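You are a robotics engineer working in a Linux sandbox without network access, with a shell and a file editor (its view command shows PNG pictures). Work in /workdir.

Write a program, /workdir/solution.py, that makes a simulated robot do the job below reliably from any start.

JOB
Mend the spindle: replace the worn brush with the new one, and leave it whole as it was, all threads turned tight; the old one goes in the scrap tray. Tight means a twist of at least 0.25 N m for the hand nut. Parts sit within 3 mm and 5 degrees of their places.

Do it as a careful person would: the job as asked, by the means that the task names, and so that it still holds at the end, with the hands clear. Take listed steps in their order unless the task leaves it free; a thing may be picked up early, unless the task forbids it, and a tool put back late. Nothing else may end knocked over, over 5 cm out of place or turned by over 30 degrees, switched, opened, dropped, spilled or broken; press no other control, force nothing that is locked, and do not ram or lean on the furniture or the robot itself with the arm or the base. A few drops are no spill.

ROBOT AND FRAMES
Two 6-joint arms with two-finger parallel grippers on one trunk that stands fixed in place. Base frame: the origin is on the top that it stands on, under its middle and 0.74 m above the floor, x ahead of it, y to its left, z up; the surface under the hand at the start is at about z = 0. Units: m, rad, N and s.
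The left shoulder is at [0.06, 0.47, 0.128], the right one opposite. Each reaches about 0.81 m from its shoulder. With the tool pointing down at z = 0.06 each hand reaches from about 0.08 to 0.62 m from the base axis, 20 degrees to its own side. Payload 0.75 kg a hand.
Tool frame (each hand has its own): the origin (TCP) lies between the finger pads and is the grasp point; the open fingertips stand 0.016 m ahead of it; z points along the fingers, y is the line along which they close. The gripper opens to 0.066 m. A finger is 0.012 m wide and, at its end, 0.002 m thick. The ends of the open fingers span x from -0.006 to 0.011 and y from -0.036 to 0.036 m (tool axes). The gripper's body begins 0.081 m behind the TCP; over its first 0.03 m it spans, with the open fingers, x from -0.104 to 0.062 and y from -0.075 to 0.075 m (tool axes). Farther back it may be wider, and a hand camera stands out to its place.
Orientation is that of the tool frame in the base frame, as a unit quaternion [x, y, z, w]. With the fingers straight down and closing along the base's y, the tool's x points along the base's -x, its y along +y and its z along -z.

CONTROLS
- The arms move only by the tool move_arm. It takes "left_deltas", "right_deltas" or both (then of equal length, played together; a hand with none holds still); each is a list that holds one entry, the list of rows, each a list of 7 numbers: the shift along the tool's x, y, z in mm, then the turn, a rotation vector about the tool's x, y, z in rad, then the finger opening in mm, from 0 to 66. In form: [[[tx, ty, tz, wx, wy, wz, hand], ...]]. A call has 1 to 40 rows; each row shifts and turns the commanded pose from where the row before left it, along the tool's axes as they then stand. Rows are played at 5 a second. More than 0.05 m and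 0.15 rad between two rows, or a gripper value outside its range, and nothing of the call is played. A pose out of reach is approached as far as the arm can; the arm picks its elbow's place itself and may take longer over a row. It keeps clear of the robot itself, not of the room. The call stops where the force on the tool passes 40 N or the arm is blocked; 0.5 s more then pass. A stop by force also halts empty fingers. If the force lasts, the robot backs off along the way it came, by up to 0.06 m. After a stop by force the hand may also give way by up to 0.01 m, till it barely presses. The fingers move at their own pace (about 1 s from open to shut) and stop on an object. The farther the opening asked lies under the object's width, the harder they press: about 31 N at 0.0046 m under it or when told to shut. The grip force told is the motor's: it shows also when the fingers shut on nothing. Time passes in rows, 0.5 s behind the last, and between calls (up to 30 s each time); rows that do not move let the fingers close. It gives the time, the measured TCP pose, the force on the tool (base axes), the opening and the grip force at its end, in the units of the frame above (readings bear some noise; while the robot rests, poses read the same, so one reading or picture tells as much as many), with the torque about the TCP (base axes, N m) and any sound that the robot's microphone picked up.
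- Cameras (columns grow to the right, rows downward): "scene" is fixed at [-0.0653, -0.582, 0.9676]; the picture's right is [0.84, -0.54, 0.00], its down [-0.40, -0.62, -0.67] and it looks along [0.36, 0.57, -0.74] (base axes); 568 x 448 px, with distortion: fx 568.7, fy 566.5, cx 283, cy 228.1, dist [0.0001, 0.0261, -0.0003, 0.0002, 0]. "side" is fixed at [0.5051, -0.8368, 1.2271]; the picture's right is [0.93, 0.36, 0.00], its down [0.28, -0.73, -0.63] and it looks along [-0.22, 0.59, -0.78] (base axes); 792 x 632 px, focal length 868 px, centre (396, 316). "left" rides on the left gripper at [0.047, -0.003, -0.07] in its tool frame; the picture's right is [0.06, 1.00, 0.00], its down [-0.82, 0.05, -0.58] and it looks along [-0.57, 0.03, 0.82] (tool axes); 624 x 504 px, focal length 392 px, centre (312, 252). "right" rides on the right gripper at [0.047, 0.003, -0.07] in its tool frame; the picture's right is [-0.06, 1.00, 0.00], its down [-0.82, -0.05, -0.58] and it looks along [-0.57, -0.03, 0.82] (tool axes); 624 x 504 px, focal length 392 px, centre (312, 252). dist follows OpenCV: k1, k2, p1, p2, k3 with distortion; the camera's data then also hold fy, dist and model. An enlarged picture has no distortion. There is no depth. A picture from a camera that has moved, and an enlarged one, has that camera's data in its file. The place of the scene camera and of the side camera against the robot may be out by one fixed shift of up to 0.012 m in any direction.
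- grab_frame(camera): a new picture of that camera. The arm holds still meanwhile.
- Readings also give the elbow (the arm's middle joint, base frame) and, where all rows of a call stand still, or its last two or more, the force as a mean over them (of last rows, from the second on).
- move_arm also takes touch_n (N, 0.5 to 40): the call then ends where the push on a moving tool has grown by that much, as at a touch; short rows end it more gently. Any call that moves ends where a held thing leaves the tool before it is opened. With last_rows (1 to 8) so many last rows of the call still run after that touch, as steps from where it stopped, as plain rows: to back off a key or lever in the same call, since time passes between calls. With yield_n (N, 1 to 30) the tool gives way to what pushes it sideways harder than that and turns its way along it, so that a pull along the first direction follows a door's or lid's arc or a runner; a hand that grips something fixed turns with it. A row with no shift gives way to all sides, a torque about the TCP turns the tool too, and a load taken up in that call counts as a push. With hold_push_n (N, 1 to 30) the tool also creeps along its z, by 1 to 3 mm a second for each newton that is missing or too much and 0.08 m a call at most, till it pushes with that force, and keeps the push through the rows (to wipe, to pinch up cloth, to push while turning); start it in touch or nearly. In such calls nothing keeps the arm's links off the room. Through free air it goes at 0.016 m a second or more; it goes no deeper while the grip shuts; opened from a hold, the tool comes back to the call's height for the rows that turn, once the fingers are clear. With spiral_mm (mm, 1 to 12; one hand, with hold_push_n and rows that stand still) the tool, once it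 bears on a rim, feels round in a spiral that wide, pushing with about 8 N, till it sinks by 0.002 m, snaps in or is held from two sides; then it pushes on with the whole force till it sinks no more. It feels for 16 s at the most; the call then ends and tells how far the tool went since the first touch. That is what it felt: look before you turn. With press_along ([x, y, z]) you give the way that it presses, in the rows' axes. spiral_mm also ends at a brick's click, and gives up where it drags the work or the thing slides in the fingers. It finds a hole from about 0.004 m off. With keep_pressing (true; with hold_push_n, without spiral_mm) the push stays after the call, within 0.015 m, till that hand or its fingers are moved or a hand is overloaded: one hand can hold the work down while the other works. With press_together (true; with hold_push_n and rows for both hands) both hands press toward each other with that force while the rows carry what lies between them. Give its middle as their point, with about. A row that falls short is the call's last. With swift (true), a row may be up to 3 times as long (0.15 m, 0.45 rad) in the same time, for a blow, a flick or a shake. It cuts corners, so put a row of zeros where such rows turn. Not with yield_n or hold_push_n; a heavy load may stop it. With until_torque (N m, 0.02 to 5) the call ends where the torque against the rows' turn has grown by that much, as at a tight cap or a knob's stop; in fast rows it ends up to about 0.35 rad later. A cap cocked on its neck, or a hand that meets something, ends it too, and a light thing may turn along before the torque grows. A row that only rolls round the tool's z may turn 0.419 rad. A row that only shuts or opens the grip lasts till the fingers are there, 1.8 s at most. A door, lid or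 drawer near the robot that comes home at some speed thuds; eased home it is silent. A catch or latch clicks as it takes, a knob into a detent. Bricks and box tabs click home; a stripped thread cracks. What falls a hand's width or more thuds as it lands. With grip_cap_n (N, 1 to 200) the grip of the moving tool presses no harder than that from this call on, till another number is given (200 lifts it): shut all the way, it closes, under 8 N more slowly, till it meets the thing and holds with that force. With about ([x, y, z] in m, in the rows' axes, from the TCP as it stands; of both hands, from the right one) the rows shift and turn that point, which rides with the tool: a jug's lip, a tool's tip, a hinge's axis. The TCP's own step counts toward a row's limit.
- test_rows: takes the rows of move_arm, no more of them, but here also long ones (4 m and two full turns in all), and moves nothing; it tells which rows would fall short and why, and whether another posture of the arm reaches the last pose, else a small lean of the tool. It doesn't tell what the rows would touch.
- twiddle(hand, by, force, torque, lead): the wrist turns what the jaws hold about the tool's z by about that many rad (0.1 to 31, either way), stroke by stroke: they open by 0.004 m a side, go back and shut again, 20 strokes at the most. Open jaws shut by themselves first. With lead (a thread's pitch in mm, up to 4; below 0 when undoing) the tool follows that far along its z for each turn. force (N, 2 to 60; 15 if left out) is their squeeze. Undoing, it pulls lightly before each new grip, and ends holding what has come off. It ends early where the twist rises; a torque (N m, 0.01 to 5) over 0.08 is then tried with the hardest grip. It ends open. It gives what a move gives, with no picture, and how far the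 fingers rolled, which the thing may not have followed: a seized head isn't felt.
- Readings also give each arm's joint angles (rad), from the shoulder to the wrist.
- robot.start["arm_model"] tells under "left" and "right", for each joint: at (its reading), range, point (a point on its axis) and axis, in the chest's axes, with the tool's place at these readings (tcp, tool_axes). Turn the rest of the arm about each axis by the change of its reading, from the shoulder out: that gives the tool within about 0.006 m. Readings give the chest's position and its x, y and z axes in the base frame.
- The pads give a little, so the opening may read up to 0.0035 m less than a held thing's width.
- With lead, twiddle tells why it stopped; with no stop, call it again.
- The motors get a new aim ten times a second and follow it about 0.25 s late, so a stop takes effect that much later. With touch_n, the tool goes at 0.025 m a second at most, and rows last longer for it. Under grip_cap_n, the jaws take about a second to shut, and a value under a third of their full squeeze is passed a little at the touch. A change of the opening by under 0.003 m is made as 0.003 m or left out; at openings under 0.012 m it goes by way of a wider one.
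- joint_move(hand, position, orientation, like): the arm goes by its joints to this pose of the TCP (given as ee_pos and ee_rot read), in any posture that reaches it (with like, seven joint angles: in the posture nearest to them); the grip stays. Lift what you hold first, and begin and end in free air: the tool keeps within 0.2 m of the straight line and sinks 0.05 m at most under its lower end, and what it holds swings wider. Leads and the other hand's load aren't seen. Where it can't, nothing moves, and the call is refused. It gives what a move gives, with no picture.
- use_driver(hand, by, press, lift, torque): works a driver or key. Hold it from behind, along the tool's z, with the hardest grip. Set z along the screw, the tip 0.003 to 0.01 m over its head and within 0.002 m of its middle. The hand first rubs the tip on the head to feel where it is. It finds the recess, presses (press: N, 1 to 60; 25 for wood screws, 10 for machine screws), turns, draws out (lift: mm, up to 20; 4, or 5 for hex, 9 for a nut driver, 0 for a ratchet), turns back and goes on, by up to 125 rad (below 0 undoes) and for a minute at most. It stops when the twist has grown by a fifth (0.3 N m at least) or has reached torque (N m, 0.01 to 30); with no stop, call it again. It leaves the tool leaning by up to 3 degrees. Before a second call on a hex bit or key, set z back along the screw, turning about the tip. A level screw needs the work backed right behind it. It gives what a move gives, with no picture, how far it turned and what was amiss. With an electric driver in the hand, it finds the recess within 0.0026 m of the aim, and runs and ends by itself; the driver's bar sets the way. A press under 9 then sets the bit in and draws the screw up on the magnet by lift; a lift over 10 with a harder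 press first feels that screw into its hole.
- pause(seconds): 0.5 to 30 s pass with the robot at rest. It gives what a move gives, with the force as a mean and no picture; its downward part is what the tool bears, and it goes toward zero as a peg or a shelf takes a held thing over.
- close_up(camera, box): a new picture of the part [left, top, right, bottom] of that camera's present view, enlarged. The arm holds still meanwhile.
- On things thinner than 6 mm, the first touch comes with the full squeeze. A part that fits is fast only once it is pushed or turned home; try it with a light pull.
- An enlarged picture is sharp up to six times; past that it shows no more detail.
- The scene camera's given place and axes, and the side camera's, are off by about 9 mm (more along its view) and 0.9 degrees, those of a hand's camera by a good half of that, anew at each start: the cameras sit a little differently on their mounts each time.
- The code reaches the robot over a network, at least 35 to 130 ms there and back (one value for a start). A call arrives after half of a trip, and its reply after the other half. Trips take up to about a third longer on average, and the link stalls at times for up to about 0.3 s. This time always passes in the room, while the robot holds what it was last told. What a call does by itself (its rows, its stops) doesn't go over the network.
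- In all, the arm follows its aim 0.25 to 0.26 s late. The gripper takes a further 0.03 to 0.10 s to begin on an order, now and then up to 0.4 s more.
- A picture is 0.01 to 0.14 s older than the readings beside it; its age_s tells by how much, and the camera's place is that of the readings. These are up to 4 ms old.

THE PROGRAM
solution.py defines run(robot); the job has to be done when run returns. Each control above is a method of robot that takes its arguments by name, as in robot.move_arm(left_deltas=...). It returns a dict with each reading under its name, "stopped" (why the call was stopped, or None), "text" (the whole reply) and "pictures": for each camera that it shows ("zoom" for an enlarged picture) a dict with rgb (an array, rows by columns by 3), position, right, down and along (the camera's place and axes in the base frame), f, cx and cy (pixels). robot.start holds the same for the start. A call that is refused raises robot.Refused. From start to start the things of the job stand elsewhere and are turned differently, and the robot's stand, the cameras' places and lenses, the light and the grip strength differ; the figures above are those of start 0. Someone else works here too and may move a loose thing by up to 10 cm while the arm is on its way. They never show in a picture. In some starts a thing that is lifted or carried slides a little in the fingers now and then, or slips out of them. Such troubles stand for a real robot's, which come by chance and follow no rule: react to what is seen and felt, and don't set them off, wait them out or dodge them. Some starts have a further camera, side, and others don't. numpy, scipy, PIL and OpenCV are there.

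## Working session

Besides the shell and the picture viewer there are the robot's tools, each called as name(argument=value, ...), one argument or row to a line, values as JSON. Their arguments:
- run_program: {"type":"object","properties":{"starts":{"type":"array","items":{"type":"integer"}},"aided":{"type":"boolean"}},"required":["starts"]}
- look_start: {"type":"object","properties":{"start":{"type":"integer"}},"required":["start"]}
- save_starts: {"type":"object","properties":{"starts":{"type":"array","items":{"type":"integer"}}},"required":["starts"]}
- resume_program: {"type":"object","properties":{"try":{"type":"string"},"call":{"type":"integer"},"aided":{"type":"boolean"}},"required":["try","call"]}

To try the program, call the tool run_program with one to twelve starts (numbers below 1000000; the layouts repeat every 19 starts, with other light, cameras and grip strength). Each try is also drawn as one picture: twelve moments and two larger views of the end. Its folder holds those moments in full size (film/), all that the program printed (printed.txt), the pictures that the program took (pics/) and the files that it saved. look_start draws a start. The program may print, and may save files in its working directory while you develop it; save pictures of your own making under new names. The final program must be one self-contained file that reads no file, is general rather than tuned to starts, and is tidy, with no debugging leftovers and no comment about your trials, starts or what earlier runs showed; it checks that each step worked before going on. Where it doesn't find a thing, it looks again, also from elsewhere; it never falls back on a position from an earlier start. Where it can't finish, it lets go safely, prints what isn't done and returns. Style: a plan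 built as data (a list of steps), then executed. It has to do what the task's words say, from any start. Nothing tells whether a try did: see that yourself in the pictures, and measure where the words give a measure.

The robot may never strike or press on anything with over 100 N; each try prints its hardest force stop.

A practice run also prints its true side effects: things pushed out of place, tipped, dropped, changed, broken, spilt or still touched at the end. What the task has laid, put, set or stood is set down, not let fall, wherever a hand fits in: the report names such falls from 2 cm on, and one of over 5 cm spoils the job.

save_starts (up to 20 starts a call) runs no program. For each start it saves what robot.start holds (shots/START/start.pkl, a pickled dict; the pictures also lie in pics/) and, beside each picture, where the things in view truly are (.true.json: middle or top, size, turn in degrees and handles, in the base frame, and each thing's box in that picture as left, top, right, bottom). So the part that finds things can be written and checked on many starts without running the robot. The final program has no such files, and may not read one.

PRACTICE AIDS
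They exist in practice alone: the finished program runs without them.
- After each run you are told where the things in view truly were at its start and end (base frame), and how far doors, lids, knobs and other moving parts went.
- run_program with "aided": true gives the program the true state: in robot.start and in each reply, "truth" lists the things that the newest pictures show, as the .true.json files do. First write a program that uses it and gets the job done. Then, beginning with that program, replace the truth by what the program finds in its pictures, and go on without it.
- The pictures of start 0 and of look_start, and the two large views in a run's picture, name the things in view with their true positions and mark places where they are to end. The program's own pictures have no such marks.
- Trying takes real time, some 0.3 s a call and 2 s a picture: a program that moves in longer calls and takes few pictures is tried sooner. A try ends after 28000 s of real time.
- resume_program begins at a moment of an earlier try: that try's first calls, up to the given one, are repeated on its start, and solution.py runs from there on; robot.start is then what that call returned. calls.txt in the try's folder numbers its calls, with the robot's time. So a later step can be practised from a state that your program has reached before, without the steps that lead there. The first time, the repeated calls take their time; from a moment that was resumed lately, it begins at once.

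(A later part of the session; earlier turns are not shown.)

run_program(
  starts=[12,15,20,23,25,26,27,28,29,30,2,1],
  aided=true,
)

```text
start 12: the program ran to its end; ended at 765 s after 391 calls; force stops 0; side effects: none; picture: runs/033_start12/film.png
truly, at the start (base frame, m): new brush middle [0.351, -0.013, 0.016], turned -12.0 degrees; felt disc middle [0.28, 0.1, 0.1], turned -90.0 degrees; cotton mop middle [0.28, 0.1, 0.131], turned -90.0 degrees; clamp flange middle [0.28, 0.1, 0.155], turned -90.0 degrees; hand nut middle [0.28, 0.1, 0.174], turned -90.0 degrees; worn brush middle [0.28, 0.1, 0.056], turned -90.0 degrees; scrap tray top [0.2, -0.205, 0.004], turned -77.0 degrees; scrap tray middle [0.2, -0.205, 0.013], turned -77.0 degrees; leaflet middle [0.578, 0.035, 0.133], turned -90.0 degrees
truly, at the end (base frame, m): new brush middle [0.28, 0.1, 0.056], turned -3.0 degrees; felt disc middle [0.28, 0.1, 0.101], turned -125.0 degrees; cotton mop middle [0.28, 0.099, 0.131], turned -84.0 degrees; clamp flange middle [0.28, 0.1, 0.155], turned -83.0 degrees; hand nut middle [0.28, 0.1, 0.174], turned -65.0 degrees; worn brush middle [0.204, -0.197, 0.02], turned -82.0 degrees; scrap tray top [0.2, -0.205, 0.004], turned -77.0 degrees; scrap tray middle [0.2, -0.205, 0.013], turned -77.0 degrees
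DROP felt disc at [243. 141. 206.] -> ([215, 210, 16], 0)
Trying to put on the felt disc: the felt disc slipped out of the fingers. @237
The spindle is mended. @391

start 15: the program ran to its end; ended at 886 s after 446 calls; force stops 0; side effects: none; picture: runs/033_start15/film.png
truly, at the start (base frame, m): new brush middle [0.315, 0.025, 0.016], turned -98.0 degrees; felt disc middle [0.23, 0.1, 0.1], turned -90.0 degrees; cotton mop middle [0.23, 0.1, 0.131], turned -90.0 degrees; clamp flange middle [0.23, 0.1, 0.155], turned -90.0 degrees; hand nut middle [0.23, 0.1, 0.174], turned -90.0 degrees; worn brush middle [0.23, 0.1, 0.056], turned -90.0 degrees; scrap tray top [0.39, -0.275, 0.004], turned -90.0 degrees; leaflet middle [0.492, 0.23, 0.133], turned -88.0 degrees; scrap tray middle [0.39, -0.275, 0.013], turned -90.0 degrees
truly, at the end (base frame, m): new brush middle [0.23, 0.101, 0.056], turned -68.0 degrees; felt disc middle [0.23, 0.1, 0.101], turned -84.0 degrees; cotton mop middle [0.23, 0.1, 0.131], turned -89.0 degrees; clamp flange middle [0.23, 0.1, 0.155], turned -88.0 degrees; hand nut middle [0.23, 0.1, 0.174], turned -24.0 degrees; worn brush middle [0.396, -0.272, 0.02], turned -130.0 degrees; scrap tray top [0.39, -0.275, 0.004], turned -90.0 degrees; scrap tray middle [0.39, -0.275, 0.013], turned -90.0 degrees; leaflet middle [0.492, 0.23, 0.133], turned -88.0 degrees
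DROP hand nut at [189. 267. 229.] -> ([173, 258, 11], 0)
Trying to take off the hand nut: the hand nut slipped out of the fingers. @90
DROP clamp flange at [294. 523.  39.] -> ([287, 535, 9], 0)
Trying to take off the clamp flange: the clamp flange slipped out of the fingers. @123
DROP felt disc at [195. 180. 209.] -> ([146, 259, 16], 0)
Trying to put on the felt disc: the felt disc slipped out of the fingers. @285
DROP hand nut at [204. 278. 226.] -> ([240, 316, 11], 0)
Trying to start the hand nut on its thread: the hand nut slipped out of the fingers. @380
The spindle is mended. @446

start 20: the program ran to its end; ended at 994 s after 448 calls; force stops 0; side effects: bf worn was dropped, not set down; picture: runs/033_start20/film.png
truly, at the start (base frame, m): new brush middle [0.124, -0.074, 0.016], turned 75.0 degrees; felt disc middle [0.23, 0.15, 0.1], turned -90.0 degrees; cotton mop middle [0.23, 0.15, 0.131], turned -90.0 degrees; clamp flange middle [0.23, 0.15, 0.155], turned -90.0 degrees; hand nut middle [0.23, 0.15, 0.174], turned -90.0 degrees; worn brush middle [0.23, 0.15, 0.056], turned -90.0 degrees; scrap tray top [0.39, -0.225, 0.004], turned -90.0 degrees; leaflet middle [0.491, 0.306, 0.133], turned -71.0 degrees; scrap tray middle [0.39, -0.225, 0.013], turned -90.0 degrees
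truly, at the end (base frame, m): new brush middle [0.23, 0.15, 0.056], turned 69.0 degrees; felt disc middle [0.23, 0.15, 0.101], turned -89.0 degrees; cotton mop middle [0.23, 0.15, 0.131], turned -89.0 degrees; clamp flange middle [0.23, 0.15, 0.155], turned -67.0 degrees; hand nut middle [0.23, 0.15, 0.174], turned -23.0 degrees; worn brush middle [0.399, -0.213, 0.02], turned -128.0 degrees; scrap tray top [0.39, -0.225, 0.004], turned -90.0 degrees; leaflet middle [0.491, 0.306, 0.133], turned -71.0 degrees; scrap tray middle [0.39, -0.225, 0.013], turned -90.0 degrees
DROP spacer at [232. 300. 231.] -> ([186, 270, 7], 0)
Trying to take off the spacer: the spacer slipped out of the fingers. @161
DROP worn brush at [ 388. -213.  143.] -> ([396, -222, 20], 0)
Trying to put the worn brush in the scrap tray: the worn brush slipped out of the fingers. @196
DROP new brush at [198.  97. 203.] -> ([170, 35, 16], 0)
Trying to put on the new brush: the new brush slipped out of the fingers. @232
DROP hand nut at [226. 324. 227.] -> ([265, 380, 11], 0)
Trying to start the hand nut on its thread: the hand nut slipped out of the fingers. @382
The spindle is mended. @448

start 23: the program ran to its end; ended at 916 s after 444 calls; force stops 0; side effects: none; picture: runs/033_start23/film.png
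truly, at the start (base frame, m): new brush middle [0.307, -0.217, 0.016], turned 39.0 degrees; felt disc middle [0.23, 0.2, 0.1], turned -90.0 degrees; cotton mop middle [0.23, 0.2, 0.131], turned -90.0 degrees; clamp flange middle [0.23, 0.2, 0.155], turned -90.0 degrees; hand nut middle [0.23, 0.2, 0.174], turned -90.0 degrees; worn brush middle [0.23, 0.2, 0.056], turned -90.0 degrees; scrap tray top [0.255, -0.008, 0.004], turned 147.0 degrees; leaflet middle [0.541, 0.092, 0.133], turned -102.0 degrees; scrap tray middle [0.255, -0.008, 0.013], turned 147.0 degrees
truly, at the end (base frame, m): new brush middle [0.23, 0.2, 0.056], turned 48.0 degrees; felt disc middle [0.23, 0.199, 0.101], turned -79.0 degrees; cotton mop middle [0.23, 0.2, 0.131], turned -90.0 degrees; clamp flange middle [0.23, 0.2, 0.155], turned -82.0 degrees; hand nut middle [0.23, 0.2, 0.174], turned -109.0 degrees; worn brush middle [0.259, -0.002, 0.02], turned -92.0 degrees; scrap tray top [0.255, -0.008, 0.004], turned 147.0 degrees; scrap tray middle [0.255, -0.008, 0.013], turned 147.0 degrees
DROP hand nut at [232. 300. 225.] -> ([57, 281, 11], 0)
Trying to take off the hand nut: the hand nut slipped out of the fingers. @85
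DROP felt disc at [284. 374. 209.] -> ([242, 308, 16], 0)
Trying to take off the felt disc: the felt disc slipped out of the fingers. @164
DROP new brush at [ 224. -168.  217.] -> ([278, -200, 16], 0)
Trying to put on the new brush: the new brush slipped out of the fingers. @232
DROP spacer at [433. 580.  40.] -> ([437, 574, 7], 0)
Trying to put on the spacer: the spacer slipped out of the fingers. @276
The spindle is mended. @444

start 25: the program ran to its end; ended at 1149 s after 513 calls; force stops 0; side effects: none; picture: runs/033_start25/film.png
truly, at the start (base frame, m): new brush middle [0.257, -0.015, 0.016], turned -116.0 degrees; felt disc middle [0.28, 0.15, 0.1], turned -90.0 degrees; cotton mop middle [0.28, 0.15, 0.131], turned -90.0 degrees; clamp flange middle [0.28, 0.15, 0.155], turned -90.0 degrees; hand nut middle [0.28, 0.15, 0.174], turned -90.0 degrees; worn brush middle [0.28, 0.15, 0.056], turned -90.0 degrees; scrap tray top [0.31, -0.206, 0.004], turned 30.0 degrees; leaflet middle [0.503, 0.278, 0.133], turned -83.0 degrees; scrap tray middle [0.31, -0.206, 0.013], turned 30.0 degrees
truly, at the end (base frame, m): new brush middle [0.28, 0.151, 0.056], turned -116.0 degrees; felt disc middle [0.28, 0.15, 0.101], turned -86.0 degrees; cotton mop middle [0.28, 0.15, 0.131], turned -84.0 degrees; clamp flange middle [0.28, 0.15, 0.155], turned -76.0 degrees; hand nut middle [0.28, 0.15, 0.174], turned -15.0 degrees; worn brush middle [0.314, -0.2, 0.02], turned -112.0 degrees; scrap tray top [0.31, -0.206, 0.004], turned 30.0 degrees; scrap tray middle [0.31, -0.206, 0.013], turned 30.0 degrees; leaflet middle [0.503, 0.278, 0.133], turned -83.0 degrees
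DROP spacer at [283. 407. 227.] -> ([121, 167, 7], 180)
Trying to take off the spacer: the spacer slipped out of the fingers. @156
Trying to put on the spacer: the spacer slipped out of the fingers. @239
DROP spacer at [122.  42. 128.] -> None
Trying to put on the spacer: the spacer slipped out of the fingers. @261
DROP cotton mop at [207. 636. 211.] -> ([214, 652, 16], 0)
Trying to put on the cotton mop: the cotton mop slipped out of the fingers. @338
Trying to start the hand nut on its thread: the hand nut is not where it lay. @392
DROP hand nut at [339. 415. 126.] -> None
Trying to start the hand nut on its thread: the hand nut slipped out of the fingers. @412
DROP hand nut at [136.   6. 187.] -> ([121, 23, 11], 0)
Trying to start the hand nut on its thread: the hand nut slipped out of the fingers. @446
The spindle is mended. @513

start 26: the program ran to its end; ended at 1121 s after 394 calls; force stops 0; side effects: none; picture: runs/033_start26/film.png
truly, at the start (base frame, m): new brush middle [0.319, -0.258, 0.016], turned -3.0 degrees; felt disc middle [0.28, 0.1, 0.1], turned -90.0 degrees; cotton mop middle [0.28, 0.1, 0.131], turned -90.0 degrees; clamp flange middle [0.28, 0.1, 0.155], turned -90.0 degrees; hand nut middle [0.28, 0.1, 0.174], turned -90.0 degrees; worn brush middle [0.28, 0.1, 0.056], turned -90.0 degrees; scrap tray top [0.234, -0.073, 0.004], turned -137.0 degrees; scrap tray middle [0.234, -0.073, 0.013], turned -137.0 degrees; leaflet middle [0.544, -0.014, 0.133], turned -103.0 degrees
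truly, at the end (base frame, m): new brush middle [0.319, -0.258, 0.016], turned -3.0 degrees; felt disc middle [0.28, 0.1, 0.101], turned -90.0 degrees; cotton mop middle [0.28, 0.1, 0.132], turned -90.0 degrees; clamp flange middle [0.437, -0.032, 0.027], turned 37.0 degrees; hand nut middle [0.237, 0.307, 0.011], turned -110.0 degrees; worn brush middle [0.28, 0.1, 0.056], turned -90.0 degrees; scrap tray top [0.234, -0.073, 0.004], turned -137.0 degrees
DROP hand nut at [189. 265. 223.] -> ([191, 247, 11], 0)
Trying to take off the hand nut: the hand nut slipped out of the fingers. @90
DROP clamp flange at [242. 172. 212.] -> ([437, -32, 27], 48)
Trying to take off the clamp flange: the clamp flange slipped out of the fingers. @123
Trying to take off the clamp flange: the clamp flange was not found. @164
Trying to take off the clamp flange: the clamp flange was not found. @202
Trying to take off the clamp flange: the clamp flange was not found. @240
Trying to take off the clamp flange: the clamp flange was not found. @278
Trying to take off the clamp flange: the clamp flange was not found. @316
Trying to take off the clamp flange: the clamp flange was not found. @356
Trying to take off the clamp flange: the clamp flange was not found. @394
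Not done: take off the clamp flange; take off the cotton mop; take off the felt disc; take off the spacer; put the worn brush in the scrap tray; put o @394

start 27: the program ran to its end; ended at 849 s after 420 calls; force stops 0; side effects: none; picture: runs/033_start27/film.png
truly, at the start (base frame, m): new brush middle [0.245, 0.022, 0.016], turned 102.0 degrees; felt disc middle [0.28, 0.15, 0.1], turned -90.0 degrees; cotton mop middle [0.28, 0.15, 0.131], turned -90.0 degrees; clamp flange middle [0.28, 0.15, 0.155], turned -90.0 degrees; hand nut middle [0.28, 0.15, 0.174], turned -90.0 degrees; worn brush middle [0.28, 0.15, 0.056], turned -90.0 degrees; scrap tray top [0.44, -0.225, 0.004], turned -90.0 degrees; leaflet middle [0.561, 0.117, 0.133], turned -95.0 degrees; scrap tray middle [0.44, -0.225, 0.013], turned -90.0 degrees
truly, at the end (base frame, m): new brush middle [0.28, 0.151, 0.056], turned 96.0 degrees; felt disc middle [0.28, 0.15, 0.101], turned -88.0 degrees; cotton mop middle [0.28, 0.15, 0.131], turned -89.0 degrees; clamp flange middle [0.28, 0.15, 0.155], turned -77.0 degrees; hand nut middle [0.28, 0.15, 0.174], turned -61.0 degrees; worn brush middle [0.445, -0.221, 0.02], turned -121.0 degrees; scrap tray top [0.44, -0.225, 0.004], turned -90.0 degrees
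DROP spacer at [291. 153. 140.] -> ([280, 150, 78], 0)
Trying to take off the spacer: the spacer slipped out of the fingers. @155
Trying to start the hand nut on its thread: the fingers did not close on the hand nut. @324
DROP hand nut at [331. 310. 230.] -> ([342, 345, 11], 0)
Trying to start the hand nut on its thread: the hand nut slipped out of the fingers. @342
The spindle is mended. @420

start 28: the program ran to its end; ended at 831 s after 420 calls; force stops 0; side effects: none; picture: runs/033_start28/film.png
truly, at the start (base frame, m): new brush middle [0.235, -0.048, 0.016], turned -58.0 degrees; felt disc middle [0.28, 0.15, 0.1], turned -90.0 degrees; cotton mop middle [0.28, 0.15, 0.131], turned -90.0 degrees; clamp flange middle [0.28, 0.15, 0.155], turned -90.0 degrees; hand nut middle [0.28, 0.15, 0.174], turned -90.0 degrees; worn brush middle [0.28, 0.15, 0.056], turned -90.0 degrees; scrap tray top [0.315, -0.267, 0.004], turned 39.0 degrees; leaflet middle [0.505, 0.173, 0.133], turned -108.0 degrees; scrap tray middle [0.315, -0.267, 0.013], turned 39.0 degrees
truly, at the end (base frame, m): new brush middle [0.28, 0.151, 0.056], turned -67.0 degrees; felt disc middle [0.28, 0.15, 0.101], turned -92.0 degrees; cotton mop middle [0.28, 0.15, 0.131], turned -86.0 degrees; clamp flange middle [0.28, 0.15, 0.155], turned -90.0 degrees; hand nut middle [0.28, 0.15, 0.174], turned -106.0 degrees; worn brush middle [0.315, -0.26, 0.02], turned -114.0 degrees; scrap tray top [0.315, -0.267, 0.004], turned 39.0 degrees; scrap tray middle [0.315, -0.267, 0.013], turned 39.0 degrees; leaflet middle [0.505, 0.173, 0.133], turned -108.0 degrees
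DROP hand nut at [216. 281. 227.] -> ([422, 302, 11], 0)
Trying to take off the hand nut: the hand nut slipped out of the fingers. @91
The spindle is mended. @420

start 29: the program ran to its end; ended at 865 s after 430 calls; force stops 0; side effects: none; picture: runs/033_start29/film.png
truly, at the start (base frame, m): new brush middle [0.215, -0.02, 0.016], turned -83.0 degrees; felt disc middle [0.18, 0.15, 0.1], turned -90.0 degrees; cotton mop middle [0.18, 0.15, 0.131], turned -90.0 degrees; clamp flange middle [0.18, 0.15, 0.155], turned -90.0 degrees; hand nut middle [0.18, 0.15, 0.174], turned -90.0 degrees; worn brush middle [0.18, 0.15, 0.056], turned -90.0 degrees; scrap tray top [0.143, -0.256, 0.004], turned -18.0 degrees; leaflet middle [0.509, 0.25, 0.133], turned -86.0 degrees; scrap tray middle [0.143, -0.256, 0.013], turned -18.0 degrees
truly, at the end (base frame, m): new brush middle [0.18, 0.15, 0.056], turned -62.0 degrees; felt disc middle [0.18, 0.15, 0.101], turned -90.0 degrees; cotton mop middle [0.18, 0.15, 0.131], turned -92.0 degrees; clamp flange middle [0.18, 0.15, 0.155], turned -81.0 degrees; hand nut middle [0.18, 0.15, 0.174], turned -76.0 degrees; worn brush middle [0.142, -0.252, 0.02], turned -58.0 degrees; scrap tray top [0.143, -0.256, 0.004], turned -18.0 degrees; scrap tray middle [0.143, -0.256, 0.013], turned -18.0 degrees
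DROP hand nut at [264. 344.  40.] -> ([258, 345, 11], 0)
Trying to take off the hand nut: the hand nut slipped out of the fingers. @89
DROP spacer at [268. 591. 230.] -> ([267, 576, 7], 180)
Trying to take off the spacer: the spacer slipped out of the fingers. @175
Trying to put on the new brush: the new brush slipped out of the fingers. @224
DROP hand nut at [233. 306. 231.] -> ([259, 349, 11], 0)
Trying to start the hand nut on its thread: the hand nut slipped out of the fingers. @366
The spindle is mended. @430

start 30: the program ran to its end; ended at 852 s after 415 calls; force stops 0; side effects: none; picture: runs/033_start30/film.png
truly, at the start (base frame, m): new brush middle [0.257, -0.03, 0.016], turned 128.0 degrees; felt disc middle [0.28, 0.2, 0.1], turned -90.0 degrees; cotton mop middle [0.28, 0.2, 0.131], turned -90.0 degrees; clamp flange middle [0.28, 0.2, 0.155], turned -90.0 degrees; hand nut middle [0.28, 0.2, 0.174], turned -90.0 degrees; worn brush middle [0.28, 0.2, 0.056], turned -90.0 degrees; scrap tray top [0.44, -0.175, 0.004], turned -90.0 degrees; leaflet middle [0.509, 0.17, 0.133], turned -78.0 degrees
truly, at the end (base frame, m): new brush middle [0.28, 0.201, 0.056], turned 127.0 degrees; felt disc middle [0.28, 0.2, 0.101], turned -89.0 degrees; cotton mop middle [0.28, 0.2, 0.131], turned -93.0 degrees; clamp flange middle [0.28, 0.2, 0.155], turned -88.0 degrees; hand nut middle [0.28, 0.2, 0.174], turned -100.0 degrees; worn brush middle [0.446, -0.171, 0.02], turned -107.0 degrees; scrap tray top [0.44, -0.175, 0.004], turned -90.0 degrees; leaflet middle [0.509, 0.17, 0.133], turned -78.0 degrees
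DROP spacer at [398. 663. 157.] -> ([403, 671, 7], 0)
Trying to put on the spacer: the spacer slipped out of the fingers. @216
DROP cotton mop at [286. 397. 214.] -> ([263, 497, 29], 16)
Trying to put on the cotton mop: the cotton mop slipped out of the fingers. @284
DROP hand nut at [265. 347. 228.] -> ([285, 414, 11], 0)
Trying to start the hand nut on its thread: the hand nut slipped out of the fingers. @346
The spindle is mended. @415

start 2: the program ran to its end; ended at 834 s after 423 calls; force stops 0; side effects: none; picture: runs/033_start2/film.png
truly, at the start (base frame, m): new brush middle [0.325, 0.06, 0.016], turned -37.0 degrees; felt disc middle [0.23, 0.2, 0.1], turned -90.0 degrees; cotton mop middle [0.23, 0.2, 0.131], turned -90.0 degrees; clamp flange middle [0.23, 0.2, 0.155], turned -90.0 degrees; hand nut middle [0.23, 0.2, 0.174], turned -90.0 degrees; worn brush middle [0.23, 0.2, 0.056], turned -90.0 degrees; scrap tray top [0.39, -0.175, 0.004], turned -90.0 degrees; leaflet middle [0.6, 0.108, 0.133], turned -88.0 degrees; scrap tray middle [0.39, -0.175, 0.013], turned -90.0 degrees
truly, at the end (base frame, m): new brush middle [0.231, 0.2, 0.056], turned -32.0 degrees; felt disc middle [0.23, 0.2, 0.101], turned -89.0 degrees; cotton mop middle [0.23, 0.2, 0.131], turned -98.0 degrees; clamp flange middle [0.23, 0.2, 0.155], turned -80.0 degrees; hand nut middle [0.23, 0.2, 0.174], turned -109.0 degrees; worn brush middle [0.394, -0.173, 0.02], turned -98.0 degrees; scrap tray top [0.39, -0.175, 0.004], turned -90.0 degrees; scrap tray middle [0.39, -0.175, 0.013], turned -90.0 degrees
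DROP hand nut at [248. 317. 226.] -> ([211, 396, 11], 0)
Trying to take off the hand nut: the hand nut slipped out of the fingers. @84
DROP worn brush at [231. 197. 182.] -> ([230, 200, 56], 0)
Trying to put the worn brush in the scrap tray: the worn brush slipped out of the fingers. @183
DROP new brush at [288. -16. 210.] -> ([315, 60, 16], 0)
Trying to put on the new brush: the new brush slipped out of the fingers. @217
DROP hand nut at [296. 398.  41.] -> ([296, 399, 11], 0)
Trying to start the hand nut on its thread: the hand nut slipped out of the fingers. @358
The spindle is mended. @423

start 1: the program ran to its end; ended at 646 s after 223 calls; force stops 0; side effects: none; picture: runs/033_start1/film.png
truly, at the start (base frame, m): new brush middle [0.124, -0.074, 0.016], turned 75.0 degrees; felt disc middle [0.23, 0.15, 0.1], turned -90.0 degrees; cotton mop middle [0.23, 0.15, 0.131], turned -90.0 degrees; clamp flange middle [0.23, 0.15, 0.155], turned -90.0 degrees; hand nut middle [0.23, 0.15, 0.174], turned -90.0 degrees; worn brush middle [0.23, 0.15, 0.056], turned -90.0 degrees; scrap tray top [0.39, -0.225, 0.004], turned -90.0 degrees; leaflet middle [0.491, 0.306, 0.133], turned -71.0 degrees; scrap tray middle [0.39, -0.225, 0.013], turned -90.0 degrees
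truly, at the end (base frame, m): new brush middle [0.124, -0.074, 0.016], turned 75.0 degrees; spacer middle [0.311, 0.582, 0.019], turned -118.0 degrees; felt disc middle [0.197, 0.676, 0.016], turned 32.0 degrees; cotton mop middle [0.368, 0.634, 0.016], turned -7.0 degrees; clamp flange middle [0.251, 0.344, 0.009], turned -56.0 degrees; hand nut middle [0.265, 0.599, 0.011], turned -127.0 degrees; worn brush middle [0.23, 0.15, 0.056], turned -90.0 degrees; scrap tray top [0.39, -0.225, 0.004], turned -90.0 degrees; scrap tray middle [0.39, -0.225, 0.013], turned -90.0 degrees; leaflet middle [0.491, 0.306, 0.133], turned -71.0 degrees
DROP cotton mop at [298. 599. 202.] -> ([265, 550, 28], 15)
Trying to take off the cotton mop: the cotton mop slipped out of the fingers. @122
DROP spacer at [332. 591. 225.] -> ([311, 582, 19], 90)
Trying to take off the spacer: the spacer slipped out of the fingers. @173
Trying to take off the spacer: the spacer is not where it lay. @180
Trying to take off the spacer: the spacer is not where it lay. @187
Trying to take off the spacer: the spacer is not where it lay. @194
Trying to take off the spacer: the spacer is not where it lay. @201
Trying to take off the spacer: the spacer is not where it lay. @208
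Trying to take off the spacer: the spacer is not where it lay. @215
Trying to take off the spacer: the spacer is not where it lay. @222
Not done: take off the spacer; put the worn brush in the scrap tray; put on the new brush; put on the spacer; put on the felt disc; put on the cotton  @223
```

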